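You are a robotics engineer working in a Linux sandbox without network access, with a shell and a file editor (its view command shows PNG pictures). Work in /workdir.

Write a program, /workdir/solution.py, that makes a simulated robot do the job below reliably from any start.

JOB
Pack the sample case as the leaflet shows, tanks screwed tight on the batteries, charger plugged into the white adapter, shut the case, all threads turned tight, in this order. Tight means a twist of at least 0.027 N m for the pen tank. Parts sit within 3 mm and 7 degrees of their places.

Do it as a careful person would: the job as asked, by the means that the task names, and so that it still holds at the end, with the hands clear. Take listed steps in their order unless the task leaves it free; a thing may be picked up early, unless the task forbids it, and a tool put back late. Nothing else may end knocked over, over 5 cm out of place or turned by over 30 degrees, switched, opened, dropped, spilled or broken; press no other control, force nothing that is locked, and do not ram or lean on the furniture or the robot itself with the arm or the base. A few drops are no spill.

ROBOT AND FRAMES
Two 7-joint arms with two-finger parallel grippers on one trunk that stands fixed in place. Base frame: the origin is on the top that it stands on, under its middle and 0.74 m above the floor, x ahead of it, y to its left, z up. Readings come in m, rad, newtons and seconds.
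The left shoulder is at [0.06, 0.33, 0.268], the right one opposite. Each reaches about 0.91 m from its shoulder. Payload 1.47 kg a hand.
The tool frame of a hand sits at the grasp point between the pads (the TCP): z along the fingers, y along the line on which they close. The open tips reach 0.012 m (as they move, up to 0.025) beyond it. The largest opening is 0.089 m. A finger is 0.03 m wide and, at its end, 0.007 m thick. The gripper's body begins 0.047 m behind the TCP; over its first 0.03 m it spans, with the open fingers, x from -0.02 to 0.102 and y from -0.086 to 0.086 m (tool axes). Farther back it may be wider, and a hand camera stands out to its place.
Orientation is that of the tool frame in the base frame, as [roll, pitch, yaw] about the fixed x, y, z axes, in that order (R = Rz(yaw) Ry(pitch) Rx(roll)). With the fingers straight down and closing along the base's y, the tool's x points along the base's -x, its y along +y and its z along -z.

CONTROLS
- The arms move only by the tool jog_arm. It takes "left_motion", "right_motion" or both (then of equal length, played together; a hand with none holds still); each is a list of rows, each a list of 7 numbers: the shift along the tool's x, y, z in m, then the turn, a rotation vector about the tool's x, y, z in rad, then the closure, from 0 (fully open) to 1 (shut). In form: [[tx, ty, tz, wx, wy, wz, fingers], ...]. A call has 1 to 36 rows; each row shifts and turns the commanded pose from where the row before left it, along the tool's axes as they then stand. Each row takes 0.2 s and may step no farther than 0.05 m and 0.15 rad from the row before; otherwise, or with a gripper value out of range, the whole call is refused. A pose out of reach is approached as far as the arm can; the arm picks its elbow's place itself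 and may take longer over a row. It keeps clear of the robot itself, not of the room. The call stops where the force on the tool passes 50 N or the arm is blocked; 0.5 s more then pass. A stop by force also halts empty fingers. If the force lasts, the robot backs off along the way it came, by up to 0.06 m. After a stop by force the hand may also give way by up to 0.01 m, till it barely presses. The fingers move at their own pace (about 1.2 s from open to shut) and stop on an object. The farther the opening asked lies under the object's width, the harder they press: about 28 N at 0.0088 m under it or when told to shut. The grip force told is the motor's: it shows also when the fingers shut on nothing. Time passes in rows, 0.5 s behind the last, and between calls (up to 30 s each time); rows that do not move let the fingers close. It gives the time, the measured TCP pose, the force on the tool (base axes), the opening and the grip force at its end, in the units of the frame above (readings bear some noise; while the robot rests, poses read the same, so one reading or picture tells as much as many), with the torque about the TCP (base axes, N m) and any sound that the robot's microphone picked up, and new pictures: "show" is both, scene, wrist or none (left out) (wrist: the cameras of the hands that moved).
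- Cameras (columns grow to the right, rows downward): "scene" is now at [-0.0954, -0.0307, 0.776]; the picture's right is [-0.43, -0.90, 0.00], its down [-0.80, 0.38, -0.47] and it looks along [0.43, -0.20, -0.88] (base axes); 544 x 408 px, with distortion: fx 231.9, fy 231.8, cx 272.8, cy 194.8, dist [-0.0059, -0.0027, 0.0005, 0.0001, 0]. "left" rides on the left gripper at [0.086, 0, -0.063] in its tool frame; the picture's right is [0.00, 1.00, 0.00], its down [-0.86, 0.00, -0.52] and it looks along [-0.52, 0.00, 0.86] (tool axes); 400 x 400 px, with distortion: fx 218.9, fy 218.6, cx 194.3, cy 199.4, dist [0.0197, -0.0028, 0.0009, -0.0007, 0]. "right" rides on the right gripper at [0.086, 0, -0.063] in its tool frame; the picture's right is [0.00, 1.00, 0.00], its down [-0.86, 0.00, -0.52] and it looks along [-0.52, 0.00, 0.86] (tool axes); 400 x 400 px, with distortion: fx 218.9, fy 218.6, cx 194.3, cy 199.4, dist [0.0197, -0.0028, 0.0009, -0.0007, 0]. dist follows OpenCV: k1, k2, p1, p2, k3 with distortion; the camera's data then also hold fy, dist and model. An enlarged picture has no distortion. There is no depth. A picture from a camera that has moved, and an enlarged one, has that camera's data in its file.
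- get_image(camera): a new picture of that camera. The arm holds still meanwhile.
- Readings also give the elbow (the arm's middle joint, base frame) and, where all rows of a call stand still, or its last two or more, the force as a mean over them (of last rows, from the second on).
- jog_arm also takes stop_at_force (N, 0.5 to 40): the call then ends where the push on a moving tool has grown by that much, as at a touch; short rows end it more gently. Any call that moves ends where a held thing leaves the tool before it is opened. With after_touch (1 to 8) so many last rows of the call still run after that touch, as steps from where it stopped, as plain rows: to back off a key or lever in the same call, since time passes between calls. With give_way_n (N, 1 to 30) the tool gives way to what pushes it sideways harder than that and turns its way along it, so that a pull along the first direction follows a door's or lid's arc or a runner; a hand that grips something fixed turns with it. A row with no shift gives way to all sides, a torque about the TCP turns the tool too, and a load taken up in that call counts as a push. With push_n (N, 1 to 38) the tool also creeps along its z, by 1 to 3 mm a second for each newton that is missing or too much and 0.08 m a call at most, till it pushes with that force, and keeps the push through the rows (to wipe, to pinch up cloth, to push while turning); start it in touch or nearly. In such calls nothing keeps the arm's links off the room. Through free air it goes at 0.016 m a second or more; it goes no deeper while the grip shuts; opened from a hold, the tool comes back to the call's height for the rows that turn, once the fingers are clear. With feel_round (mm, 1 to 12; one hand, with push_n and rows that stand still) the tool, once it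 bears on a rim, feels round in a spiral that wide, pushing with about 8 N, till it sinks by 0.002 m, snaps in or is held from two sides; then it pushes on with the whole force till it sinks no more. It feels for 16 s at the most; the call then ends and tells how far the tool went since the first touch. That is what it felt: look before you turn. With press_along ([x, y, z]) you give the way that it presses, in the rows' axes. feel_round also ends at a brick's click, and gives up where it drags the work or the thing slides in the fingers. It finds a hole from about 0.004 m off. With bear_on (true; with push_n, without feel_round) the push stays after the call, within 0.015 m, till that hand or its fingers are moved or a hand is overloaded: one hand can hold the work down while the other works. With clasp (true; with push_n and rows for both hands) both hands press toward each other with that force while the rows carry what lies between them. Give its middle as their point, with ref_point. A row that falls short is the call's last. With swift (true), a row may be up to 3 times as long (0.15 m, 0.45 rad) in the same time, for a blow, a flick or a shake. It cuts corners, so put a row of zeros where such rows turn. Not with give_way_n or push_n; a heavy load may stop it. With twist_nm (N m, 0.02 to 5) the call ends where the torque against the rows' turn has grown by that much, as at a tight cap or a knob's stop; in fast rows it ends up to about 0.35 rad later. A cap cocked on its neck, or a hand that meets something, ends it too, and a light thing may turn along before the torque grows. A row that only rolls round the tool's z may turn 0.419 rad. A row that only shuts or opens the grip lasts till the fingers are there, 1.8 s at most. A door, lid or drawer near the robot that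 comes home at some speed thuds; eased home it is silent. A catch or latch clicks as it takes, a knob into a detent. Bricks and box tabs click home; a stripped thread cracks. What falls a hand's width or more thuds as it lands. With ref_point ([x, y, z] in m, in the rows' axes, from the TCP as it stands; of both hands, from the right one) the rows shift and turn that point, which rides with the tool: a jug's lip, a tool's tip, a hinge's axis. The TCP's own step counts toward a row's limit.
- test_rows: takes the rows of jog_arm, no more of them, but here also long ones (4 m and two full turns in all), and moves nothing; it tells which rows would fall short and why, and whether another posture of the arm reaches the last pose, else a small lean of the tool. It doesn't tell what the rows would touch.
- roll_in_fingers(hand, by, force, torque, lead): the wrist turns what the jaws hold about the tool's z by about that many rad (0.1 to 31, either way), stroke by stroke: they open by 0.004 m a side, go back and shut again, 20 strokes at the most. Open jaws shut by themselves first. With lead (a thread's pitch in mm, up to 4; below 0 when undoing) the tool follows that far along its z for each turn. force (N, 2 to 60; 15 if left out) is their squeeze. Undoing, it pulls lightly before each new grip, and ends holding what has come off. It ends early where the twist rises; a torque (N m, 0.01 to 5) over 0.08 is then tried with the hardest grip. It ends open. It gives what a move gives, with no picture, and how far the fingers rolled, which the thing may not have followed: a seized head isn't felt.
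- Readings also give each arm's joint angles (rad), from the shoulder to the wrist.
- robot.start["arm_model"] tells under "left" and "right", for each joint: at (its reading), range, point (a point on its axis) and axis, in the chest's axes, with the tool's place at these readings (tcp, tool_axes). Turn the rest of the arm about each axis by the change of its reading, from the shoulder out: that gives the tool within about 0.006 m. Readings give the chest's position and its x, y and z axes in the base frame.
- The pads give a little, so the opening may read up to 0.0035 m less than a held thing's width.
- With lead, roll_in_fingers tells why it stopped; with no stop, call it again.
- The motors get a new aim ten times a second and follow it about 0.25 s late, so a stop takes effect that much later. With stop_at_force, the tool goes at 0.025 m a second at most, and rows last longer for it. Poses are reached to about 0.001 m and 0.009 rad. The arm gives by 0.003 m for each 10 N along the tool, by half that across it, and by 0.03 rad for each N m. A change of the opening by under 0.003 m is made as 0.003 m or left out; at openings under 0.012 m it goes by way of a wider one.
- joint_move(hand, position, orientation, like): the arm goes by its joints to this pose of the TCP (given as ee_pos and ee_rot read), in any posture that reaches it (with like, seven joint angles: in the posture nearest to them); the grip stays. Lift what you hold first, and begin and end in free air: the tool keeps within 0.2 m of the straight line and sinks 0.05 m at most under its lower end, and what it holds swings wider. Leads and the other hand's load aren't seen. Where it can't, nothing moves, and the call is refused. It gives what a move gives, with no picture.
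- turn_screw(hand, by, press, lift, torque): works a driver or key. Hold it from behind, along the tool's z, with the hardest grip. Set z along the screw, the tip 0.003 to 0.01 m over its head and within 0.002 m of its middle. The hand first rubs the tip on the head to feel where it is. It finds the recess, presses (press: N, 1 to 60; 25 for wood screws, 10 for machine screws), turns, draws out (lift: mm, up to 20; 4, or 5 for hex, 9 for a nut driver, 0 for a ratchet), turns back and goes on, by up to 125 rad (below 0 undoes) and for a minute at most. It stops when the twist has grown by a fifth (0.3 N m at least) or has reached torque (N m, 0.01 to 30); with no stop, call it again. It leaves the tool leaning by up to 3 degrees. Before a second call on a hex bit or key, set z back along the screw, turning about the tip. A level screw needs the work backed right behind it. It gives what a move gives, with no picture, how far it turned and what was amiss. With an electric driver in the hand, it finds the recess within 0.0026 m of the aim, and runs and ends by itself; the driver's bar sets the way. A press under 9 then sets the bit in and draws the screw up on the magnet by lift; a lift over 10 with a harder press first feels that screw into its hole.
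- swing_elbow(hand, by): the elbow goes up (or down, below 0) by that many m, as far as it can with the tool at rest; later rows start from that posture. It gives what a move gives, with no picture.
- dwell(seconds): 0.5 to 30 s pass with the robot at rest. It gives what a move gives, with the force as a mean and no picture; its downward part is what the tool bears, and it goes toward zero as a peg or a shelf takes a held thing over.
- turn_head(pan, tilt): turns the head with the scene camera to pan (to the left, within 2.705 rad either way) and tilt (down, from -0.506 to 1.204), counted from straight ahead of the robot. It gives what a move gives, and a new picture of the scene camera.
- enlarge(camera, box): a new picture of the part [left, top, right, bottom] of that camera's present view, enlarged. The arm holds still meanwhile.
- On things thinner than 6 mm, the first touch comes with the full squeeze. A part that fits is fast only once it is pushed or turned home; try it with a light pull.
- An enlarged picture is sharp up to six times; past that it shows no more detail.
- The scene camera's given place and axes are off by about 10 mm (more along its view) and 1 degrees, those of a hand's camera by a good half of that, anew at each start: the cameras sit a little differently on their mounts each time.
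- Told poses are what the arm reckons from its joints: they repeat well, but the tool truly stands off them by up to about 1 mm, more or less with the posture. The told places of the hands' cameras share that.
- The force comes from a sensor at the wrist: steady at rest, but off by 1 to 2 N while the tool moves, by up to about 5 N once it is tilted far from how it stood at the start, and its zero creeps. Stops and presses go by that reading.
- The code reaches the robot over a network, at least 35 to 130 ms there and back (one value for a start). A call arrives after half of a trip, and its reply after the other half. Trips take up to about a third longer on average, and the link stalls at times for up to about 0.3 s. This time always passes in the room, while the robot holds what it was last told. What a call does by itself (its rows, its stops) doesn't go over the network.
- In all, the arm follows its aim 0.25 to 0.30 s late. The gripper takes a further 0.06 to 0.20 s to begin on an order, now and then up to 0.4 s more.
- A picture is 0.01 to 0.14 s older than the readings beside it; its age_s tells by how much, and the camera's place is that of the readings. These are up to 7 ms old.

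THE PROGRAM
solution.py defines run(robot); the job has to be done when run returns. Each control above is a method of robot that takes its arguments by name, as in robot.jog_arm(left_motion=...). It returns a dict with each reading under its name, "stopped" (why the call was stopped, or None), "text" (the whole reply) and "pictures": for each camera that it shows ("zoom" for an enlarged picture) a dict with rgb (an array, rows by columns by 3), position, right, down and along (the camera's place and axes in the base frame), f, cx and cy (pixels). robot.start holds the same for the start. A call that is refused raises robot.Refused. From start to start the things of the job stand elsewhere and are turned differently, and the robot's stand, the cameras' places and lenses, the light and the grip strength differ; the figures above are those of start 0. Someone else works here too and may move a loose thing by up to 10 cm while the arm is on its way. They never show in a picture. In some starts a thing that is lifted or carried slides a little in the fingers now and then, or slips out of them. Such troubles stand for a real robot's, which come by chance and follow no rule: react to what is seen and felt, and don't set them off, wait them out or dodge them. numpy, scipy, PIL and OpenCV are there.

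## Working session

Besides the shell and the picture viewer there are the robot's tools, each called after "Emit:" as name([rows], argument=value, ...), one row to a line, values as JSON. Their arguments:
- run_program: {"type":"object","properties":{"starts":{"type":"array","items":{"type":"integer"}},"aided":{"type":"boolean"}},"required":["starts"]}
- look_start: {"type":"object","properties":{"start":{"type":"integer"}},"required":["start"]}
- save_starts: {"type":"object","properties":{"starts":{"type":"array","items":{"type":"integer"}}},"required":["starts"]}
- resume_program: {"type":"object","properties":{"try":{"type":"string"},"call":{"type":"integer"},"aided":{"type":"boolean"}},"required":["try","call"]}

Start 0 reads:
t: 0.0
left_ee_pos: [0.4617, -0.0335, 0.2438]
left_ee_rot: [-3.141, 0.0, 3.141]
left_wrist_force: [0.0, 0.0, 0.0]
left_ft_torque: [0.0, 0.0, 0.0]
left_grip_width: 0.0887
left_finger_force: 0.2
left_joint angles: [0.581, 0.234, 0.175, 1.707, -0.044, 1.204, -2.375]
left_elbow: [0.154, 0.2569, 0.541]
right_ee_pos: [0.5495, -0.3305, 0.2433]
right_ee_rot: [-3.142, 0.0, 3.141]
right_wrist_force: [0.0, 0.0, 0.0]
right_ft_torque: [0.0, 0.0, 0.0]
right_grip_width: 0.0887
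right_finger_force: 0.2
right_joint angles: [1.812, -0.635, -1.513, 1.89, -0.653, 1.349, -2.663]
right_elbow: [0.152, -0.484, 0.5058]
chest position: [-0.0001, 0.0001, 0.2679]
chest axes: [[1.0, 0.0, 0.0], [0.0, 1.0, 0.0], [0.0, 0.0, 1.0]]
head pan, tilt: [-0.442, 1.08]
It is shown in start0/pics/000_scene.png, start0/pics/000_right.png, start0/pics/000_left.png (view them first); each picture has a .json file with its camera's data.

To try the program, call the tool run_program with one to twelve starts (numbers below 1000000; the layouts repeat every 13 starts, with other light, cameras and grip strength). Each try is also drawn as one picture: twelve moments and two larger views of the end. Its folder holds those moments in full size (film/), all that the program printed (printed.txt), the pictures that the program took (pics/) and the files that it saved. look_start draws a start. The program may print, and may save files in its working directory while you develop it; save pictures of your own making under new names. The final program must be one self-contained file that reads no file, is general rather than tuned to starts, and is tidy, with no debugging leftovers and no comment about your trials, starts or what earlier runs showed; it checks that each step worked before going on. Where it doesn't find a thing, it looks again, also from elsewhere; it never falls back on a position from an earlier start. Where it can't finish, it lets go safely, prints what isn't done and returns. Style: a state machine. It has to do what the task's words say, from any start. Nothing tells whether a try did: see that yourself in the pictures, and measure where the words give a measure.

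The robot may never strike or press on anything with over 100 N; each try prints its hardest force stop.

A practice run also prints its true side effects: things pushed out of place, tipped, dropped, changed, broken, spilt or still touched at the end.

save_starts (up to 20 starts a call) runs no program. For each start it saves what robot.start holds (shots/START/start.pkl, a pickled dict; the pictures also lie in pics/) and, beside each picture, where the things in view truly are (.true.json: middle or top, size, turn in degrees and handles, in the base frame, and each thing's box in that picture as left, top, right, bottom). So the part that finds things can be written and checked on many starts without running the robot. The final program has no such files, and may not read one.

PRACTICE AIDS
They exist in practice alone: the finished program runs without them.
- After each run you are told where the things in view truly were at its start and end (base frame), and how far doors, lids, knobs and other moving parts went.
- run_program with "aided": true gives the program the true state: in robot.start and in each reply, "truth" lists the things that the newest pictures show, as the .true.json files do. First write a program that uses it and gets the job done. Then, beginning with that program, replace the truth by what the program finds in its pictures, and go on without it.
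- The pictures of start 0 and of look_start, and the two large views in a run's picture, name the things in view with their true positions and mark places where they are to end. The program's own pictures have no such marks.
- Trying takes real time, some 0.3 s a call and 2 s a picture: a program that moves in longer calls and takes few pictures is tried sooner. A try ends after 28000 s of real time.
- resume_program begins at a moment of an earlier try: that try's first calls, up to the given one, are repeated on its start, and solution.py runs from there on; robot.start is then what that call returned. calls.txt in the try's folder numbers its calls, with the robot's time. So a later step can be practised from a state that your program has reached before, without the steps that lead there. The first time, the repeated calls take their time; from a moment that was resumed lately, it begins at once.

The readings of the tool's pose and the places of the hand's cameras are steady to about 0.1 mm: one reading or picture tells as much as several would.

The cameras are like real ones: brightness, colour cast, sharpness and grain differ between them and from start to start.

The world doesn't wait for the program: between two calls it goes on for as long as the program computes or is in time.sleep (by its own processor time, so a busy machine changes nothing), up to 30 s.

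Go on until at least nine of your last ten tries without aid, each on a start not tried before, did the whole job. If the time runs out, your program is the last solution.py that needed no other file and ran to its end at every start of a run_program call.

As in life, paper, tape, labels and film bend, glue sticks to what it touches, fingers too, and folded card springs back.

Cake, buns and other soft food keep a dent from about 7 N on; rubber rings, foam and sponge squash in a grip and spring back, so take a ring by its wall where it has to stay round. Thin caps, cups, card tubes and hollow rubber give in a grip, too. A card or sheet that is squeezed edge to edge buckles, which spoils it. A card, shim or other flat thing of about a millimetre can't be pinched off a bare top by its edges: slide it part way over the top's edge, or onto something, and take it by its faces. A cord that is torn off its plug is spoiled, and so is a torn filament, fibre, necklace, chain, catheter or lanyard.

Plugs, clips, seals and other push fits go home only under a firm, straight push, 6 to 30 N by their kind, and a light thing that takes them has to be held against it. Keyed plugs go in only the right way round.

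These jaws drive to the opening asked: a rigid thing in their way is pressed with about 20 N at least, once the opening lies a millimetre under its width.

```bash
cd /workdir; ls -laR . | head -50; cat start0/pics/*.json; nproc; free -g; python3 -V
```

```text
.:
total 16
drwxr-xr-x  4 agent agent 4096 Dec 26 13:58 .
drwxr-xr-x 22 root  root  4096 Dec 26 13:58 ..
drwxr-xr-x  2 agent agent 4096 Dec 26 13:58 pics
drwxr-xr-x  3 agent agent 4096 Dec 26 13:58 start0

./pics:
total 8
drwxr-xr-x 2 agent agent 4096 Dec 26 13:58 .
drwxr-xr-x 4 agent agent 4096 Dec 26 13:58 ..

./start0:
total 12
drwxr-xr-x 3 agent agent 4096 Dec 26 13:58 .
drwxr-xr-x 4 agent agent 4096 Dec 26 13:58 ..
drwxr-xr-x 2 agent agent 4096 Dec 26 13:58 pics

./start0/pics:
total 768
drwxr-xr-x 2 agent agent   4096 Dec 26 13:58 .
drwxr-xr-x 3 agent agent   4096 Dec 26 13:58 ..
-rw-r--r-- 1 agent agent    273 Jan  1  1970 000_left.json
-rw-r--r-- 1 agent agent 228603 Jan  1  1970 000_left.png
-rw-r--r-- 1 agent agent    276 Jan  1  1970 000_right.json
-rw-r--r-- 1 agent agent 187582 Jan  1  1970 000_right.png
-rw-r--r-- 1 agent agent    279 Jan  1  1970 000_scene.json
-rw-r--r-- 1 agent agent 347108 Jan  1  1970 000_scene.png
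{"position": [0.376, -0.0331, 0.3072], "right": [0.0003, 1.0, -0.0005], "down": [0.8565, -0.0, 0.5161], "along": [0.5161, -0.0005, -0.8565], "f": 218.9, "cx": 194.3, "cy": 199.4, "fy": 218.6, "dist": [0.0197, -0.0028, 0.0009, -0.0007, 0], "model": "radial", "age_s": 0.102}{"position": [0.4623, -0.3306, 0.3063], "right": [0.0004, 1.0, -0.0012], "down": [0.8567, 0.0003, 0.5158], "along": [0.5158, -0.0013, -0.8567], "f": 218.9, "cx": 194.3, "cy": 199.4, "fy": 218.6, "dist": [0.0197, -0.0028, 0.0009, -0.0007, 0], "model": "radial", "age_s": 0.122}{"position": [-0.0954, -0.0307, 0.776], "right": [-0.4279, -0.9038, 0.0], "down": [-0.7974, 0.3775, -0.4708], "along": [0.4255, -0.2015, -0.8822], "f": 231.9, "cx": 272.8, "cy": 194.8, "fy": 231.8, "dist": [-0.0059, -0.0027, 0.0005, 0.0001, 0], "model": "radial", "age_s": 0.111}2
               total        used        free      shared  buff/cache   available
Mem:               3           0           3           0           0           3
Swap:              0           0           0
Python 3.13.15
```

View /workdir/start0/pics/000_scene.png

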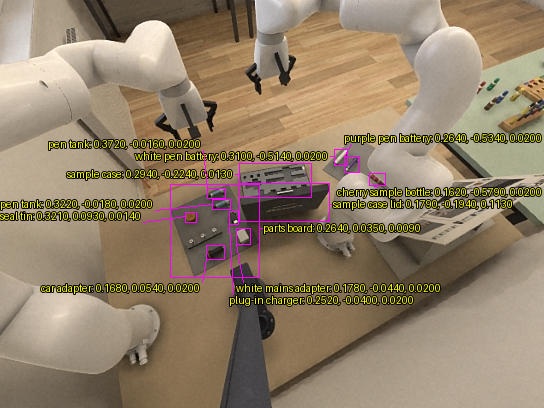

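View /workdir/start0/pics/000_right.png

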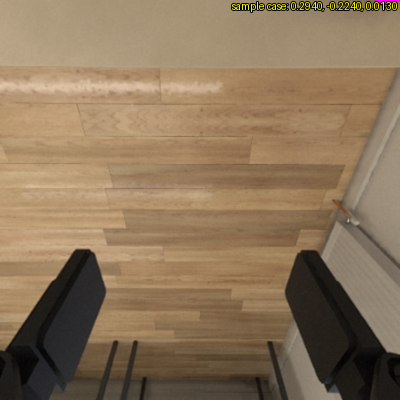

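View /workdir/start0/pics/000_left.png

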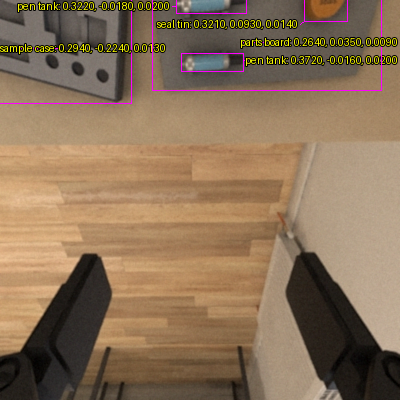

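Emit:
save_starts(starts=[0,1,2,3,4,5,6,7,8,9,10,11,12])

```text
shots/0: start.pkl, pics/000_scene.true.json, pics/000_right.true.json, pics/000_left.true.json
shots/1: start.pkl, pics/000_scene.true.json, pics/000_right.true.json, pics/000_left.true.json
shots/2: start.pkl, pics/000_scene.true.json, pics/000_right.true.json, pics/000_left.true.json
shots/3: start.pkl, pics/000_scene.true.json, pics/000_right.true.json, pics/000_left.true.json
shots/4: start.pkl, pics/000_scene.true.json, pics/000_right.true.json, pics/000_left.true.json
shots/5: start.pkl, pics/000_scene.true.json, pics/000_right.true.json, pics/000_left.true.json
shots/6: start.pkl, pics/000_scene.true.json, pics/000_right.true.json, pics/000_left.true.json
shots/7: start.pkl, pics/000_scene.true.json, pics/000_right.true.json, pics/000_left.true.json
shots/8: start.pkl, pics/000_scene.true.json, pics/000_right.true.json, pics/000_left.true.json
shots/9: start.pkl, pics/000_scene.true.json, pics/000_right.true.json, pics/000_left.true.json
shots/10: start.pkl, pics/000_scene.true.json, pics/000_right.true.json, pics/000_left.true.json
shots/11: start.pkl, pics/000_scene.true.json, pics/000_right.true.json, pics/000_left.true.json
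shots/12: start.pkl, pics/000_scene.true.json, pics/000_right.true.json, pics/000_left.true.json
```

Emit:
look_start(start=1)

```text
t: 0.0
left_ee_pos: [0.4553, -0.0832, 0.2809]
left_ee_rot: [-3.142, 0.0, -3.142]
left_wrist_force: [0.0, 0.0, 0.0]
left_ft_torque: [0.0, 0.0, 0.0]
left_grip_width: 0.0888
left_finger_force: 0.1
left_joint angles: [0.759, 0.332, 0.059, 1.464, -0.019, 1.346, -2.321]
left_elbow: [0.163, 0.2278, 0.5279]
right_ee_pos: [0.0684, -0.7303, 0.3035]
right_ee_rot: [-3.141, 0.0, 3.141]
right_wrist_force: [0.0, 0.0, 0.0]
right_ft_torque: [0.0, 0.0, 0.0]
right_grip_width: 0.0888
right_finger_force: 0.1
right_joint angles: [-1.641, -0.267, 0.08, 2.1, 0.021, 1.307, 1.573]
right_elbow: [0.0659, -0.3031, 0.564]
chest position: [-0.0001, 0.0, 0.268]
chest axes: [[1.0, 0.0, 0.0], [0.0, 1.0, 0.0], [0.0, 0.0, 1.0]]
head pan, tilt: [-0.508, 1.143]
pictures: runs/002_start1/pics/000_scene.png, runs/002_start1/pics/000_right.png, runs/002_start1/pics/000_left.png
```

```bash
cd /workdir; ls -R shots/0 runs; cat shots/0/pics/000_scene.true.json; echo; python3 -c "
import pickle
d=pickle.load(open('shots/0/start.pkl','rb'))
for k,v in d.items():
    if k=='pictures':
        for c,p in v.items(): print(c,{a:(b if a!='rgb' else b.shape) for a,b in p.items()})
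    else: print(k,repr(v))
"
```

```text
runs:
002_start1

runs/002_start1:
pics

runs/002_start1/pics:
000_left.json
000_left.png
000_right.json
000_right.png
000_scene.json
000_scene.png

shots/0:
pics
start.pkl

shots/0/pics:
000_left.json
000_left.png
000_left.true.json
000_right.json
000_right.png
000_right.true.json
000_scene.json
000_scene.png
000_scene.true.json
{"time_s": 0.0, "things": [{"name": "sample case", "centre": [0.294, -0.224, 0.013], "size": [0.25, 0.176, 0.026], "yaw": 75.0, "tilt": 0, "foot_top_z": [0.0, 0.026], "box": [239, 163, 311, 197]}, {"name": "white pen battery", "centre": [0.31, -0.514, 0.02], "size": [0.014, 0.014, 0.082], "yaw": -157.0, "tilt": 90, "foot_top_z": [0.013, 0.027], "box": [334, 149, 347, 165]}, {"name": "purple pen battery", "centre": [0.264, -0.534, 0.02], "size": [0.014, 0.014, 0.082], "yaw": -157.0, "tilt": 90, "foot_top_z": [0.013, 0.027], "box": [344, 156, 359, 172]}, {"name": "cherry sample bottle", "centre": [0.162, -0.579, 0.02], "size": [0.019, 0.019, 0.062], "yaw": -67.0, "tilt": 90, "foot_top_z": [0.011, 0.029], "box": [369, 173, 385, 185]}, {"name": "white mains adapter", "centre": [0.178, -0.044, 0.02], "size": [0.03, 0.024, 0.04], "yaw": 93.0, "tilt": 90, "foot_top_z": [0.008, 0.032], "box": [236, 228, 250, 244]}, {"name": "car adapter", "centre": [0.168, 0.054, 0.02], "size": [0.025, 0.025, 0.058], "yaw": -177.0, "tilt": 90, "foot_top_z": [0.008, 0.032], "box": [206, 245, 224, 259]}, {"name": "seal tin", "centre": [0.321, 0.093, 0.014], "size": [0.031, 0.031, 0.02], "yaw": 93.0, "tilt": 0, "foot_top_z": [0.004, 0.024], "box": [185, 212, 196, 222]}, {"name": "pen tank", "centre": [0.372, -0.016, 0.02], "size": [0.014, 0.014, 0.067], "yaw": -177.0, "tilt": 90, "foot_top_z": [0.013, 0.027], "box": [207, 188, 225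, 198]}, {"name": "pen tank", "centre": [0.322, -0.018, 0.02], "size": [0.014, 0.014, 0.067], "yaw": -177.0, "tilt": 90, "foot_top_z": [0.013, 0.027], "box": [212, 199, 230, 209]}, {"name": "plug-in charger", "centre": [0.252, -0.04, 0.02], "size": [0.02, 0.014, 0.044], "yaw": 93.0, "tilt": 90, "foot_top_z": [0.013, 0.027], "box": [229, 211, 238, 224]}, {"name": "parts board", "centre": [0.264, 0.035, 0.009], "size": [0.23, 0.26, 0.018], "yaw": 93.0, "tilt": 0, "foot_top_z": [0.0, 0.018], "box": [170, 184, 259, 277]}, {"name": "sample case lid", "centre": [0.179, -0.194, 0.113], "handles": [[0.176, -0.193, 0.206]], "moves": "turns", "axis": [-0.26, -0.97, 0.0], "pivot": [0.208, -0.202, 0.026], "now": 98.0, "shut_open": [0.0, 100.0], "box": [239, 183, 329, 221]}]}
stopped None
text 't: 0.0\nleft_ee_pos: [0.4617, -0.0335, 0.2438]\nleft_ee_rot: [-3.141, 0.0, 3.141]\nleft_wrist_force: [0.0, 0.0, 0.0]\nleft_ft_torque: [0.0, 0.0, 0.0]\nleft_grip_width: 0.0887\nleft_finger_force: 0.2\nleft_joint angles: [0.581, 0.234, 0.175, 1.707, -0.044, 1.204, -2.375]\nleft_elbow: [0.154, 0.2569, 0.541]\nright_ee_pos: [0.5495, -0.3305, 0.2433]\nright_ee_rot: [-3.142, 0.0, 3.141]\nright_wrist_force: [0.0, 0.0, 0.0]\nright_ft_torque: [0.0, 0.0, 0.0]\nright_grip_width: 0.0887\nright_finger_force: 0.2\nright_joint angles: [1.812, -0.635, -1.513, 1.89, -0.653, 1.349, -2.663]\nright_elbow: [0.152, -0.484, 0.5058]\nchest position: [-0.0001, 0.0001, 0.2679]\nchest axes: [[1.0, 0.0, 0.0], [0.0, 1.0, 0.0], [0.0, 0.0, 1.0]]\nhead pan, tilt: [-0.442, 1.08]'
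t 0.0
left_ee_pos [0.4617, -0.0335, 0.2438]
left_ee_rot [-3.141, 0.0, 3.141]
left_wrist_force [0.0, 0.0, 0.0]
left_ft_torque [0.0, 0.0, 0.0]
left_grip_width 0.0887
left_finger_force 0.2
left_joint angles [0.581, 0.234, 0.175, 1.707, -0.044, 1.204, -2.375]
left_elbow [0.154, 0.2569, 0.541]
right_ee_pos [0.5495, -0.3305, 0.2433]
right_ee_rot [-3.142, 0.0, 3.141]
right_wrist_force [0.0, 0.0, 0.0]
right_ft_torque [0.0, 0.0, 0.0]
right_grip_width 0.0887
right_finger_force 0.2
right_joint angles [1.812, -0.635, -1.513, 1.89, -0.653, 1.349, -2.663]
right_elbow [0.152, -0.484, 0.5058]
chest position [-0.0001, 0.0001, 0.2679]
chest axes [[1.0, 0.0, 0.0], [0.0, 1.0, 0.0], [0.0, 0.0, 1.0]]
head pan, tilt [-0.442, 1.08]
scene {'position': array([-0.0954, -0.0307,  0.776 ]), 'right': array([-0.4279, -0.9038,  0.    ]), 'down': array([-0.7974,  0.3775, -0.4708]), 'along': array([ 0.4255, -0.2015, -0.8822]), 'f': 231.9, 'cx': 272.8, 'cy': 194.8, 'fy': 231.8, 'dist': array([-0.0059, -0.0027,  0.0005,  0.0001,  0.    ]), 'model': 'radial', 'age_s': 0.111, 'rgb': (408, 544, 3)}
right {'position': array([ 0.4623, -0.3306,  0.3063]), 'right': array([ 4.0e-04,  1.0e+00, -1.2e-03]), 'down': array([8.567e-01, 3.000e-04, 5.158e-01]), 'along': array([ 0.5158, -0.0013, -0.8567]), 'f': 218.9, 'cx': 194.3, 'cy': 199.4, 'fy': 218.6, 'dist': array([ 0.0197, -0.0028,  0.0009, -0.0007,  0.    ]), 'model': 'radial', 'age_s': 0.122, 'rgb': (400, 400, 3)}
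left {'position': array([ 0.376 , -0.0331,  0.3072]), 'right': array([ 3.e-04,  1.e+00, -5.e-04]), 'down': array([ 0.8565, -0.    ,  0.5161]), 'along': array([ 5.161e-01, -5.000e-04, -8.565e-01]), 'f': 218.9, 'cx': 194.3, 'cy': 199.4, 'fy': 218.6, 'dist': array([ 0.0197, -0.0028,  0.0009, -0.0007,  0.    ]), 'model': 'radial', 'age_s': 0.102, 'rgb': (400, 400, 3)}
arm_model {'left': {'at': [0.5805, 0.2344, 0.17401, 1.70676, -0.04311, 1.20428, -2.37574], 'range': [[-3.05433, 3.05433], [-2.02458, 2.05949], [-3.05433, 3.05433], [-0.05236, 3.15905], [-3.05433, 3.05433], [-1.65806, 3.10669], [-3.05433, 3.05433]], 'point': [[0.06, 0.33, 0.0], [0.06, 0.33, 0.0], [0.1169, 0.2927, 0.285], [0.154, 0.2575, 0.273], [0.4068, 0.0192, 0.2225], [0.4068, 0.0192, 0.2225], [0.4616, -0.0335, 0.1255]], 'axis': [[0.0, 0.0, -1.0], [0.5485, 0.8362, 0.0], [-0.1942, 0.1273, -0.9727], [0.681, 0.7311, -0.0402], [-0.6732, 0.6468, 0.3584], [0.6928, 0.7211, 0.0], [0.0, 0.0, 1.0]], 'slides': [False, False, False, False, False, False, False], 'tcp': [0.4616, -0.0335, -0.0243], 'tool_axes': [[-1.0, -0.0005, 0.0], [-0.0005, 1.0, 0.0], [0.0, 0.0, -1.0]]}, 'right': {'at': [1.81218, -0.6353, -1.51337, 1.88984, -0.65293, 1.34949, -2.66285], 'range': [[-3.05433, 3.05433], [-2.02458, 2.05949], [-3.05433, 3.05433], [-0.05236, 3.15905], [-3.05433, 3.05433], [-1.65806, 3.10669], [-3.05433, 3.05433]], 'point': [[0.06, -0.33, 0.0], [0.06, -0.33, 0.0], [0.1016, -0.4988, 0.2359], [0.1519, -0.484, 0.2376], [0.4821, -0.3654, 0.2223], [0.4821, -0.3654, 0.2223], [0.5494, -0.3304, 0.1253]], 'axis': [[0.0, 0.0, 1.0], [-0.971, -0.239, 0.0], [0.1418, -0.5763, 0.8049], [-0.2478, 0.7665, 0.5925], [0.8655, 0.4499, -0.2201], [-0.4613, 0.8873, -0.0002], [-0.0005, -0.0005, -1.0]], 'slides': [False, False, False, False, False, False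, False], 'tcp': [0.5494, -0.3305, -0.0245], 'tool_axes': [[-1.0, -0.0007, 0.0005], [-0.0007, 1.0, -0.0005], [-0.0005, -0.0005, -1.0]]}}
```

View /workdir/runs/002_start1/pics/000_scene.png

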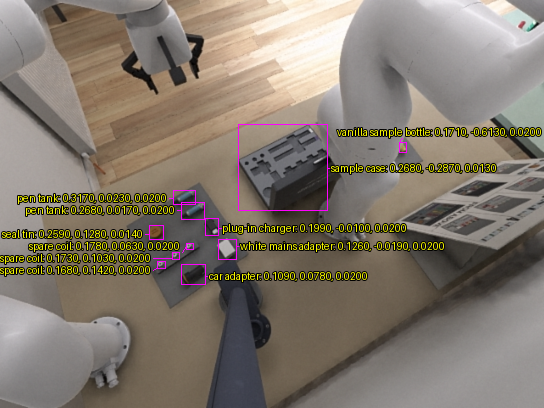

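```bash
cd /workdir; python3 -c "
import json,pickle
for s in range(13):
    print('=== start',s)
    d=pickle.load(open(f'shots/{s}/start.pkl','rb'))
    print(d['left_ee_pos'],d['right_ee_pos'],d['head pan, tilt'],d['chest position'], d['pictures']['scene']['position'])
    seen=set()
    for c in ['scene','left','right']:
        t=json.load(open(f'shots/{s}/pics/000_{c}.true.json'))
        for th in t['things']:
            k=(th['name'],tuple(th['centre']))
            if k in seen: continue
            seen.add(k)
            th.pop('box',None)
            print('  ',*[v for v in th.values()])
"
python3 -c "
from PIL import Image
import pickle
W=Image.new('RGB',(544*3,408*3))
for i,s in enumerate(range(9)):
    d=pickle.load(open(f'/workdir/shots/{s}/start.pkl','rb'))
    W.paste(Image.fromarray(d['pictures']['scene']['rgb']),((i%3)*544,(i//3)*408))
W.save('/workdir/pics/all_scene.png')
"
```

```text
=== start 0
[0.4617, -0.0335, 0.2438] [0.5495, -0.3305, 0.2433] [-0.442, 1.08] [-0.0001, 0.0001, 0.2679] [-0.0954 -0.0307  0.776 ]
   sample case [0.294, -0.224, 0.013] [0.25, 0.176, 0.026] 75.0 0 [0.0, 0.026]
   white pen battery [0.31, -0.514, 0.02] [0.014, 0.014, 0.082] -157.0 90 [0.013, 0.027]
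   purple pen battery [0.264, -0.534, 0.02] [0.014, 0.014, 0.082] -157.0 90 [0.013, 0.027]
   cherry sample bottle [0.162, -0.579, 0.02] [0.019, 0.019, 0.062] -67.0 90 [0.011, 0.029]
   white mains adapter [0.178, -0.044, 0.02] [0.03, 0.024, 0.04] 93.0 90 [0.008, 0.032]
   car adapter [0.168, 0.054, 0.02] [0.025, 0.025, 0.058] -177.0 90 [0.008, 0.032]
   seal tin [0.321, 0.093, 0.014] [0.031, 0.031, 0.02] 93.0 0 [0.004, 0.024]
   pen tank [0.372, -0.016, 0.02] [0.014, 0.014, 0.067] -177.0 90 [0.013, 0.027]
   pen tank [0.322, -0.018, 0.02] [0.014, 0.014, 0.067] -177.0 90 [0.013, 0.027]
   plug-in charger [0.252, -0.04, 0.02] [0.02, 0.014, 0.044] 93.0 90 [0.013, 0.027]
   parts board [0.264, 0.035, 0.009] [0.23, 0.26, 0.018] 93.0 0 [0.0, 0.018]
   sample case lid [0.179, -0.194, 0.113] [[0.176, -0.193, 0.206]] turns [-0.26, -0.97, 0.0] [0.208, -0.202, 0.026] 98.0 [0.0, 100.0]
=== start 1
[0.4553, -0.0832, 0.2809] [0.0684, -0.7303, 0.3035] [-0.508, 1.143] [-0.0001, 0.0, 0.268] [-0.1021 -0.0322  0.7718]
   sample case [0.268, -0.287, 0.013] [0.25, 0.176, 0.026] 93.0 0 [0.0, 0.026]
   white pen battery [0.34, -0.525, 0.02] [0.014, 0.014, 0.082] 175.0 90 [0.013, 0.027]
   purple pen battery [0.29, -0.521, 0.02] [0.014, 0.014, 0.082] 175.0 90 [0.013, 0.027]
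   tobacco sample bottle [0.175, -0.563, 0.02] [0.019, 0.019, 0.062] -95.0 90 [0.011, 0.029]
   menthol sample bottle [0.183, -0.463, 0.02] [0.019, 0.019, 0.062] -95.0 90 [0.011, 0.029]
   vanilla sample bottle [0.171, -0.613, 0.02] [0.019, 0.019, 0.062] -95.0 90 [0.011, 0.029]
   cherry sample bottle [0.179, -0.513, 0.02] [0.019, 0.019, 0.062] -95.0 90 [0.011, 0.029]
   white mains adapter [0.126, -0.019, 0.02] [0.03, 0.024, 0.04] 97.0 90 [0.008, 0.032]
   car adapter [0.109, 0.078, 0.02] [0.025, 0.025, 0.058] -173.0 90 [0.008, 0.032]
   spare coil [0.178, 0.063, 0.02] [0.014, 0.014, 0.021] 97.0 0 [0.009, 0.03]
   spare coil [0.173, 0.103, 0.02] [0.014, 0.014, 0.021] 97.0 0 [0.009, 0.03]
   spare coil [0.168, 0.142, 0.02] [0.014, 0.014, 0.021] 97.0 0 [0.009, 0.03]
   seal tin [0.259, 0.128, 0.014] [0.031, 0.031, 0.02] 97.0 0 [0.004, 0.024]
   pen tank [0.317, 0.023, 0.02] [0.014, 0.014, 0.067] -173.0 90 [0.013, 0.027]
   pen tank [0.268, 0.017, 0.02] [0.014, 0.014, 0.067] -173.0 90 [0.013, 0.027]
   plug-in charger [0.199, -0.01, 0.02] [0.02, 0.014, 0.044] 97.0 90 [0.013, 0.027]
=== start 2
[0.4578, -0.0698, 0.2224] [0.5502, -0.3306, 0.2165] [-0.63, 1.038] [0.0002, 0.0001, 0.2681] [-0.0995 -0.0442  0.7791]
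   sample case [0.277, -0.225, 0.013] [0.25, 0.176, 0.026] 58.0 0 [0.0, 0.026]
   white pen battery [0.4, -0.577, 0.02] [0.014, 0.014, 0.082] 165.0 90 [0.013, 0.027]
   purple pen battery [0.352, -0.564, 0.02] [0.014, 0.014, 0.082] 165.0 90 [0.013, 0.027]
   menthol sample bottle [0.257, -0.488, 0.02] [0.019, 0.019, 0.062] -105.0 90 [0.011, 0.029]
   cherry sample bottle [0.244, -0.537, 0.02] [0.019, 0.019, 0.062] -105.0 90 [0.011, 0.029]
   white mains adapter [0.141, 0.022, 0.02] [0.03, 0.024, 0.04] 84.0 90 [0.008, 0.032]
   car adapter [0.147, 0.121, 0.02] [0.025, 0.025, 0.058] 174.0 90 [0.008, 0.032]
   spare coil [0.211, 0.091, 0.02] [0.014, 0.014, 0.021] 84.0 0 [0.009, 0.03]
   spare coil [0.215, 0.13, 0.02] [0.014, 0.014, 0.021] 84.0 0 [0.009, 0.03]
   spare coil [0.219, 0.17, 0.02] [0.014, 0.014, 0.021] 84.0 0 [0.009, 0.03]
   seal tin [0.304, 0.136, 0.014] [0.031, 0.031, 0.02] 84.0 0 [0.004, 0.024]
   pen tank [0.337, 0.021, 0.02] [0.014, 0.014, 0.067] 174.0 90 [0.013, 0.027]
   pen tank [0.287, 0.026, 0.02] [0.014, 0.014, 0.067] 174.0 90 [0.013, 0.027]
   plug-in charger [0.215, 0.015, 0.02] [0.02, 0.014, 0.044] 84.0 90 [0.013, 0.027]
   sample case lid [0.177, -0.163, 0.113] [[0.175, -0.162, 0.207]] turns [-0.53, -0.85, 0.0] [0.202, -0.178, 0.026] 97.3 [0.0, 100.0]
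   parts board [0.239, 0.088, 0.009] [0.23, 0.26, 0.018] 84.0 0 [0.0, 0.018]
=== start 3
[0.3894, -0.0397, 0.3229] [0.0683, -0.7306, 0.3233] [-0.593, 1.11] [-0.0001, -0.0001, 0.268] [-0.1026 -0.0387  0.7739]
   sample case [0.281, -0.243, 0.013] [0.25, 0.176, 0.026] 84.0 0 [0.0, 0.026]
   white pen battery [0.332, -0.58, 0.02] [0.014, 0.014, 0.082] 152.0 90 [0.013, 0.027]
   purple pen battery [0.288, -0.557, 0.02] [0.014, 0.014, 0.082] 152.0 90 [0.013, 0.027]
   tobacco sample bottle [0.167, -0.549, 0.02] [0.019, 0.019, 0.062] -118.0 90 [0.011, 0.029]
   menthol sample bottle [0.214, -0.461, 0.02] [0.019, 0.019, 0.062] -118.0 90 [0.011, 0.029]
   vanilla sample bottle [0.143, -0.593, 0.02] [0.019, 0.019, 0.062] -118.0 90 [0.011, 0.029]
   cherry sample bottle [0.19, -0.505, 0.02] [0.019, 0.019, 0.062] -118.0 90 [0.011, 0.029]
   white mains adapter [0.162, -0.039, 0.02] [0.03, 0.024, 0.04] 92.0 90 [0.008, 0.032]
   car adapter [0.153, 0.06, 0.02] [0.025, 0.025, 0.058] -178.0 90 [0.008, 0.032]
   spare coil [0.221, 0.039, 0.02] [0.014, 0.014, 0.021] 92.0 0 [0.009, 0.03]
   spare coil [0.22, 0.079, 0.02] [0.014, 0.014, 0.021] 92.0 0 [0.009, 0.03]
   spare coil [0.218, 0.119, 0.02] [0.014, 0.014, 0.021] 92.0 0 [0.009, 0.03]
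   seal tin [0.307, 0.097, 0.014] [0.031, 0.031, 0.02] 92.0 0 [0.004, 0.024]
   pen tank [0.356, -0.013, 0.02] [0.014, 0.014, 0.067] -178.0 90 [0.013, 0.027]
   pen tank [0.306, -0.015, 0.02] [0.014, 0.014, 0.067] -178.0 90 [0.013, 0.027]
   plug-in charger [0.236, -0.036, 0.02] [0.02, 0.014, 0.044] 92.0 90 [0.013, 0.027]
=== start 4
[0.4629, -0.0106, 0.2527] [0.5498, -0.3307, 0.216] [-0.435, 1.075] [0.0002, 0.0001, 0.2679] [-0.0947 -0.0303  0.7764]
   sample case [0.253, -0.228, 0.013] [0.25, 0.176, 0.026] 96.0 0 [0.0, 0.026]
   white pen battery [0.307, -0.537, 0.02] [0.014, 0.014, 0.082] 164.0 90 [0.013, 0.027]
   purple pen battery [0.259, -0.523, 0.02] [0.014, 0.014, 0.082] 164.0 90 [0.013, 0.027]
   vanilla sample bottle [0.124, -0.59, 0.02] [0.019, 0.019, 0.062] -106.0 90 [0.011, 0.029]
   white mains adapter [0.126, 0.004, 0.02] [0.03, 0.024, 0.04] 84.0 90 [0.008, 0.032]
   car adapter [0.131, 0.103, 0.02] [0.025, 0.025, 0.058] 174.0 90 [0.008, 0.032]
   spare coil [0.196, 0.073, 0.02] [0.014, 0.014, 0.021] 84.0 0 [0.009, 0.03]
   spare coil [0.199, 0.112, 0.02] [0.014, 0.014, 0.021] 84.0 0 [0.009, 0.03]
   spare coil [0.203, 0.152, 0.02] [0.014, 0.014, 0.021] 84.0 0 [0.009, 0.03]
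   seal tin [0.289, 0.119, 0.014] [0.031, 0.031, 0.02] 84.0 0 [0.004, 0.024]
   pen tank [0.322, 0.003, 0.02] [0.014, 0.014, 0.067] 174.0 90 [0.013, 0.027]
   pen tank [0.273, 0.008, 0.02] [0.014, 0.014, 0.067] 174.0 90 [0.013, 0.027]
   plug-in charger [0.2, -0.003, 0.02] [0.02, 0.014, 0.044] 84.0 90 [0.013, 0.027]
   parts board [0.223, 0.07, 0.009] [0.23, 0.26, 0.018] 84.0 0 [0.0, 0.018]
   sample case lid [0.136, -0.239, 0.113] [[0.134, -0.24, 0.207]] turns [0.1, -0.99, 0.0] [0.164, -0.237, 0.026] 97.1 [0.0, 100.0]
=== start 5
[0.3854, -0.0688, 0.3402] [0.0683, -0.7304, 0.3525] [-0.494, 1.112] [-0.0, 0.0001, 0.268] [-0.0993 -0.0326  0.7738]
   sample case [0.268, -0.283, 0.013] [0.25, 0.176, 0.026] 94.0 0 [0.0, 0.026]
   white pen battery [0.319, -0.595, 0.02] [0.014, 0.014, 0.082] 162.0 90 [0.013, 0.027]
   purple pen battery [0.272, -0.58, 0.02] [0.014, 0.014, 0.082] 162.0 90 [0.013, 0.027]
   tobacco sample bottle [0.15, -0.594, 0.02] [0.019, 0.019, 0.062] -108.0 90 [0.011, 0.029]
   menthol sample bottle [0.181, -0.499, 0.02] [0.019, 0.019, 0.062] -108.0 90 [0.011, 0.029]
   vanilla sample bottle [0.135, -0.641, 0.02] [0.019, 0.019, 0.062] -108.0 90 [0.011, 0.029]
   cherry sample bottle [0.166, -0.546, 0.02] [0.019, 0.019, 0.062] -108.0 90 [0.011, 0.029]
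   white mains adapter [0.144, -0.022, 0.02] [0.03, 0.024, 0.04] 81.0 90 [0.008, 0.032]
   car adapter [0.154, 0.077, 0.02] [0.025, 0.025, 0.058] 171.0 90 [0.008, 0.032]
   spare coil [0.217, 0.043, 0.02] [0.014, 0.014, 0.021] 81.0 0 [0.009, 0.03]
   spare coil [0.223, 0.083, 0.02] [0.014, 0.014, 0.021] 81.0 0 [0.009, 0.03]
   spare coil [0.229, 0.122, 0.02] [0.014, 0.014, 0.021] 81.0 0 [0.009, 0.03]
   seal tin [0.312, 0.084, 0.014] [0.031, 0.031, 0.02] 81.0 0 [0.004, 0.024]
   pen tank [0.34, -0.033, 0.02] [0.014, 0.014, 0.067] 171.0 90 [0.013, 0.027]
   pen tank [0.29, -0.025, 0.02] [0.014, 0.014, 0.067] 171.0 90 [0.013, 0.027]
   plug-in charger [0.218, -0.033, 0.02] [0.02, 0.014, 0.044] 81.0 90 [0.013, 0.027]
=== start 6
[0.4628, -0.0069, 0.2468] [0.0687, -0.7304, 0.3524] [-0.648, 1.084] [0.0, -0.0, 0.2679] [-0.1031 -0.043   0.7758]
   sample case [0.281, -0.251, 0.013] [0.25, 0.176, 0.026] 115.0 0 [0.0, 0.026]
   white pen battery [0.301, -0.567, 0.02] [0.014, 0.014, 0.082] 166.0 90 [0.013, 0.027]
   purple pen battery [0.253, -0.555, 0.02] [0.014, 0.014, 0.082] 166.0 90 [0.013, 0.027]
   tobacco sample bottle [0.133, -0.577, 0.02] [0.019, 0.019, 0.062] -104.0 90 [0.011, 0.029]
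   menthol sample bottle [0.157, -0.48, 0.02] [0.019, 0.019, 0.062] -104.0 90 [0.011, 0.029]
   vanilla sample bottle [0.12, -0.625, 0.02] [0.019, 0.019, 0.062] -104.0 90 [0.011, 0.029]
   cherry sample bottle [0.145, -0.528, 0.02] [0.019, 0.019, 0.062] -104.0 90 [0.011, 0.029]
   white mains adapter [0.162, 0.0, 0.02] [0.03, 0.024, 0.04] 88.0 90 [0.008, 0.032]
   car adapter [0.161, 0.099, 0.02] [0.025, 0.025, 0.058] 178.0 90 [0.008, 0.032]
   spare coil [0.227, 0.072, 0.02] [0.014, 0.014, 0.021] 88.0 0 [0.009, 0.03]
   spare coil [0.228, 0.112, 0.02] [0.014, 0.014, 0.021] 88.0 0 [0.009, 0.03]
   spare coil [0.23, 0.152, 0.02] [0.014, 0.014, 0.021] 88.0 0 [0.009, 0.03]
   seal tin [0.317, 0.124, 0.014] [0.031, 0.031, 0.02] 88.0 0 [0.004, 0.024]
   pen tank [0.358, 0.011, 0.02] [0.014, 0.014, 0.067] 178.0 90 [0.013, 0.027]
   pen tank [0.308, 0.013, 0.02] [0.014, 0.014, 0.067] 178.0 90 [0.013, 0.027]
   plug-in charger [0.236, -0.003, 0.02] [0.02, 0.014, 0.044] 88.0 90 [0.013, 0.027]
=== start 7
[0.4628, -0.0086, 0.3137] [0.0682, -0.7304, 0.3197] [-0.401, 1.058] [-0.0, -0.0002, 0.2679] [-0.0924 -0.0287  0.7777]
   sample case [0.3, -0.206, 0.013] [0.25, 0.176, 0.026] 88.0 0 [0.0, 0.026]
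   white pen battery [0.353, -0.453, 0.02] [0.014, 0.014, 0.082] -175.0 90 [0.013, 0.027]
   purple pen battery [0.303, -0.458, 0.02] [0.014, 0.014, 0.082] -175.0 90 [0.013, 0.027]
   tobacco sample bottle [0.198, -0.519, 0.02] [0.019, 0.019, 0.062] -85.0 90 [0.011, 0.029]
   menthol sample bottle [0.188, -0.42, 0.02] [0.019, 0.019, 0.062] -85.0 90 [0.011, 0.029]
   vanilla sample bottle [0.203, -0.569, 0.02] [0.019, 0.019, 0.062] -85.0 90 [0.011, 0.029]
   cherry sample bottle [0.193, -0.469, 0.02] [0.019, 0.019, 0.062] -85.0 90 [0.011, 0.029]
   white mains adapter [0.154, 0.009, 0.02] [0.03, 0.024, 0.04] 96.0 90 [0.008, 0.032]
   car adapter [0.139, 0.107, 0.02] [0.025, 0.025, 0.058] -174.0 90 [0.008, 0.032]
   spare coil [0.199, 0.169, 0.02] [0.014, 0.014, 0.021] 96.0 0 [0.009, 0.03]
   seal tin [0.289, 0.154, 0.014] [0.031, 0.031, 0.02] 96.0 0 [0.004, 0.024]
   pen tank [0.346, 0.048, 0.02] [0.014, 0.014, 0.067] -174.0 90 [0.013, 0.027]
   pen tank [0.296, 0.042, 0.02] [0.014, 0.014, 0.067] -174.0 90 [0.013, 0.027]
   plug-in charger [0.228, 0.016, 0.02] [0.02, 0.014, 0.044] 96.0 90 [0.013, 0.027]
   sample case leaflet [-0.051, -0.613, 0.133] [0.42, 0.193, 0.265] 87.0 0 [0.0, 0.265]
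   sample case lid [0.178, -0.202, 0.112] [[0.172, -0.202, 0.205]] turns [-0.03, -1.0, 0.0] [0.211, -0.203, 0.026] 100.0 [0.0, 100.0]
=== start 8
[0.3857, -0.0677, 0.3303] [0.0687, -0.7302, 0.3027] [-0.585, 1.056] [-0.0002, -0.0001, 0.268] [-0.0987 -0.0406  0.7778]
   sample case [0.262, -0.259, 0.013] [0.25, 0.176, 0.026] 99.0 0 [0.0, 0.026]
   white pen battery [0.402, -0.574, 0.02] [0.014, 0.014, 0.082] 171.0 90 [0.013, 0.027]
   purple pen battery [0.352, -0.566, 0.02] [0.014, 0.014, 0.082] 171.0 90 [0.013, 0.027]
   tobacco sample bottle [0.235, -0.6, 0.02] [0.019, 0.019, 0.062] -99.0 90 [0.011, 0.029]
   menthol sample bottle [0.25, -0.501, 0.02] [0.019, 0.019, 0.062] -99.0 90 [0.011, 0.029]
   vanilla sample bottle [0.227, -0.649, 0.02] [0.019, 0.019, 0.062] -99.0 90 [0.011, 0.029]
   cherry sample bottle [0.242, -0.55, 0.02] [0.019, 0.019, 0.062] -99.0 90 [0.011, 0.029]
   white mains adapter [0.224, -0.063, 0.02] [0.03, 0.024, 0.04] 93.0 90 [0.008, 0.032]
   car adapter [0.213, 0.035, 0.02] [0.025, 0.025, 0.058] -177.0 90 [0.008, 0.032]
   spare coil [0.281, 0.015, 0.02] [0.014, 0.014, 0.021] 93.0 0 [0.009, 0.03]
   spare coil [0.279, 0.055, 0.02] [0.014, 0.014, 0.021] 93.0 0 [0.009, 0.03]
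   spare coil [0.276, 0.095, 0.02] [0.014, 0.014, 0.021] 93.0 0 [0.009, 0.03]
   seal tin [0.366, 0.076, 0.014] [0.031, 0.031, 0.02] 93.0 0 [0.004, 0.024]
   pen tank [0.417, -0.033, 0.02] [0.014, 0.014, 0.067] -177.0 90 [0.013, 0.027]
   pen tank [0.367, -0.036, 0.02] [0.014, 0.014, 0.067] -177.0 90 [0.013, 0.027]
   plug-in charger [0.298, -0.059, 0.02] [0.02, 0.014, 0.044] 93.0 90 [0.013, 0.027]
=== start 9
[0.4545, -0.0894, 0.2575] [0.0687, -0.7308, 0.3523] [-0.487, 1.133] [0.0, 0.0001, 0.2679] [-0.1006 -0.0314  0.7724]
   sample case [0.301, -0.258, 0.013] [0.25, 0.176, 0.026] 77.0 0 [0.0, 0.026]
   white pen battery [0.329, -0.518, 0.02] [0.014, 0.014, 0.082] -156.0 90 [0.013, 0.027]
   purple pen battery [0.283, -0.538, 0.02] [0.014, 0.014, 0.082] -156.0 90 [0.013, 0.027]
   tobacco sample bottle [0.203, -0.631, 0.02] [0.019, 0.019, 0.062] -66.0 90 [0.011, 0.029]
   menthol sample bottle [0.162, -0.54, 0.02] [0.019, 0.019, 0.062] -66.0 90 [0.011, 0.029]
   vanilla sample bottle [0.224, -0.676, 0.02] [0.019, 0.019, 0.062] -66.0 90 [0.011, 0.029]
   cherry sample bottle [0.182, -0.585, 0.02] [0.019, 0.019, 0.062] -66.0 90 [0.011, 0.029]
   white mains adapter [0.136, 0.028, 0.02] [0.03, 0.024, 0.04] 82.0 90 [0.008, 0.032]
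   car adapter [0.144, 0.127, 0.02] [0.025, 0.025, 0.058] 172.0 90 [0.008, 0.032]
   seal tin [0.302, 0.137, 0.014] [0.031, 0.031, 0.02] 82.0 0 [0.004, 0.024]
   pen tank [0.332, 0.02, 0.02] [0.014, 0.014, 0.067] 172.0 90 [0.013, 0.027]
   pen tank [0.282, 0.027, 0.02] [0.014, 0.014, 0.067] 172.0 90 [0.013, 0.027]
   plug-in charger [0.21, 0.018, 0.02] [0.02, 0.014, 0.044] 82.0 90 [0.013, 0.027]
   sample case leaflet [-0.047, -0.612, 0.133] [0.42, 0.193, 0.265] 86.0 0 [0.0, 0.265]
   sample case lid [0.183, -0.23, 0.112] [[0.176, -0.228, 0.205]] turns [-0.23, -0.97, 0.0] [0.215, -0.237, 0.026] 100.0 [0.0, 100.0]
   parts board [0.235, 0.09, 0.009] [0.23, 0.26, 0.018] 82.0 0 [0.0, 0.018]
=== start 10
[0.39, -0.035, 0.3079] [0.0684, -0.7304, 0.2912] [-0.384, 1.103] [-0.0002, 0.0, 0.2679] [-0.0954 -0.0261  0.7745]
   sample case [0.296, -0.229, 0.013] [0.25, 0.176, 0.026] 74.0 0 [0.0, 0.026]
   white pen battery [0.325, -0.518, 0.02] [0.014, 0.014, 0.082] -157.0 90 [0.013, 0.027]
   purple pen battery [0.279, -0.537, 0.02] [0.014, 0.014, 0.082] -157.0 90 [0.013, 0.027]
   tobacco sample bottle [0.196, -0.627, 0.02] [0.019, 0.019, 0.062] -67.0 90 [0.011, 0.029]
   menthol sample bottle [0.158, -0.535, 0.02] [0.019, 0.019, 0.062] -67.0 90 [0.011, 0.029]
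   vanilla sample bottle [0.216, -0.673, 0.02] [0.019, 0.019, 0.062] -67.0 90 [0.011, 0.029]
   cherry sample bottle [0.177, -0.581, 0.02] [0.019, 0.019, 0.062] -67.0 90 [0.011, 0.029]
   white mains adapter [0.166, 0.027, 0.02] [0.03, 0.024, 0.04] 68.0 90 [0.008, 0.032]
   car adapter [0.199, 0.12, 0.02] [0.025, 0.025, 0.058] 158.0 90 [0.008, 0.032]
   spare coil [0.252, 0.073, 0.02] [0.014, 0.014, 0.021] 68.0 0 [0.009, 0.03]
   spare coil [0.267, 0.11, 0.02] [0.014, 0.014, 0.021] 68.0 0 [0.009, 0.03]
   spare coil [0.282, 0.147, 0.02] [0.014, 0.014, 0.021] 68.0 0 [0.009, 0.03]
   seal tin [0.354, 0.09, 0.014] [0.031, 0.031, 0.02] 68.0 0 [0.004, 0.024]
   pen tank [0.353, -0.03, 0.02] [0.014, 0.014, 0.067] 158.0 90 [0.013, 0.027]
   pen tank [0.307, -0.011, 0.02] [0.014, 0.014, 0.067] 158.0 90 [0.013, 0.027]
   plug-in charger [0.234, -0.001, 0.02] [0.02, 0.014, 0.044] 68.0 90 [0.013, 0.027]
=== start 11
[0.461, -0.0414, 0.2553] [0.0685, -0.7304, 0.2751] [-0.667, 1.094] [0.0, -0.0002, 0.268] [-0.1046 -0.0436  0.7751]
   sample case [0.275, -0.28, 0.013] [0.25, 0.176, 0.026] 85.0 0 [0.0, 0.026]
   white pen battery [0.333, -0.551, 0.02] [0.014, 0.014, 0.082] -178.0 90 [0.013, 0.027]
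   purple pen battery [0.283, -0.553, 0.02] [0.014, 0.014, 0.082] -178.0 90 [0.013, 0.027]
   tobacco sample bottle [0.174, -0.608, 0.02] [0.019, 0.019, 0.062] -88.0 90 [0.011, 0.029]
   menthol sample bottle [0.171, -0.508, 0.02] [0.019, 0.019, 0.062] -88.0 90 [0.011, 0.029]
   vanilla sample bottle [0.176, -0.658, 0.02] [0.019, 0.019, 0.062] -88.0 90 [0.011, 0.029]
   cherry sample bottle [0.173, -0.558, 0.02] [0.019, 0.019, 0.062] -88.0 90 [0.011, 0.029]
   white mains adapter [0.156, -0.053, 0.02] [0.03, 0.024, 0.04] 105.0 90 [0.008, 0.032]
   car adapter [0.126, 0.041, 0.02] [0.025, 0.025, 0.058] -165.0 90 [0.008, 0.032]
   spare coil [0.176, 0.113, 0.02] [0.014, 0.014, 0.021] 105.0 0 [0.009, 0.03]
   seal tin [0.268, 0.111, 0.014] [0.031, 0.031, 0.02] 105.0 0 [0.004, 0.024]
   pen tank [0.34, 0.014, 0.02] [0.014, 0.014, 0.067] -165.0 90 [0.013, 0.027]
   pen tank [0.291, 0.002, 0.02] [0.014, 0.014, 0.067] -165.0 90 [0.013, 0.027]
   plug-in charger [0.227, -0.034, 0.02] [0.02, 0.014, 0.044] 105.0 90 [0.013, 0.027]
   sample case leaflet [-0.03, -0.624, 0.133] [0.42, 0.193, 0.265] 89.0 0 [0.0, 0.265]
   parts board [0.23, -0.586, 0.009] [0.23, 0.26, 0.018] 92.0 0 [0.0, 0.018]
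=== start 12
[0.4921, -0.0319, 0.3071] [0.069, -0.7306, 0.3528] [-0.464, 1.145] [-0.0001, 0.0, 0.2677] [-0.1008 -0.0296  0.7716]
   sample case [0.277, -0.243, 0.013] [0.25, 0.176, 0.026] 90.0 0 [0.0, 0.026]
   white pen battery [0.285, -0.481, 0.02] [0.014, 0.014, 0.082] -174.0 90 [0.013, 0.027]
   purple pen battery [0.235, -0.486, 0.02] [0.014, 0.014, 0.082] -174.0 90 [0.013, 0.027]
   tobacco sample bottle [0.13, -0.548, 0.02] [0.019, 0.019, 0.062] -84.0 90 [0.011, 0.029]
   menthol sample bottle [0.12, -0.449, 0.02] [0.019, 0.019, 0.062] -84.0 90 [0.011, 0.029]
   vanilla sample bottle [0.136, -0.598, 0.02] [0.019, 0.019, 0.062] -84.0 90 [0.011, 0.029]
   cherry sample bottle [0.125, -0.499, 0.02] [0.019, 0.019, 0.062] -84.0 90 [0.011, 0.029]
   white mains adapter [0.14, -0.006, 0.02] [0.03, 0.024, 0.04] 92.0 90 [0.008, 0.032]
   car adapter [0.131, 0.093, 0.02] [0.025, 0.025, 0.058] -178.0 90 [0.008, 0.032]
   seal tin [0.285, 0.13, 0.014] [0.031, 0.031, 0.02] 92.0 0 [0.004, 0.024]
   pen tank [0.335, 0.02, 0.02] [0.014, 0.014, 0.067] -178.0 90 [0.013, 0.027]
   pen tank [0.285, 0.018, 0.02] [0.014, 0.014, 0.067] -178.0 90 [0.013, 0.027]
   plug-in charger [0.214, -0.003, 0.02] [0.02, 0.014, 0.044] 92.0 90 [0.013, 0.027]
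   sample case leaflet [-0.089, -0.665, 0.133] [0.42, 0.193, 0.265] 96.0 0 [0.0, 0.265]
   parts board [0.227, 0.072, 0.009] [0.23, 0.26, 0.018] 92.0 0 [0.0, 0.018]
   parts board [0.184, -0.523, 0.009] [0.23, 0.26, 0.018] 96.0 0 [0.0, 0.018]
```

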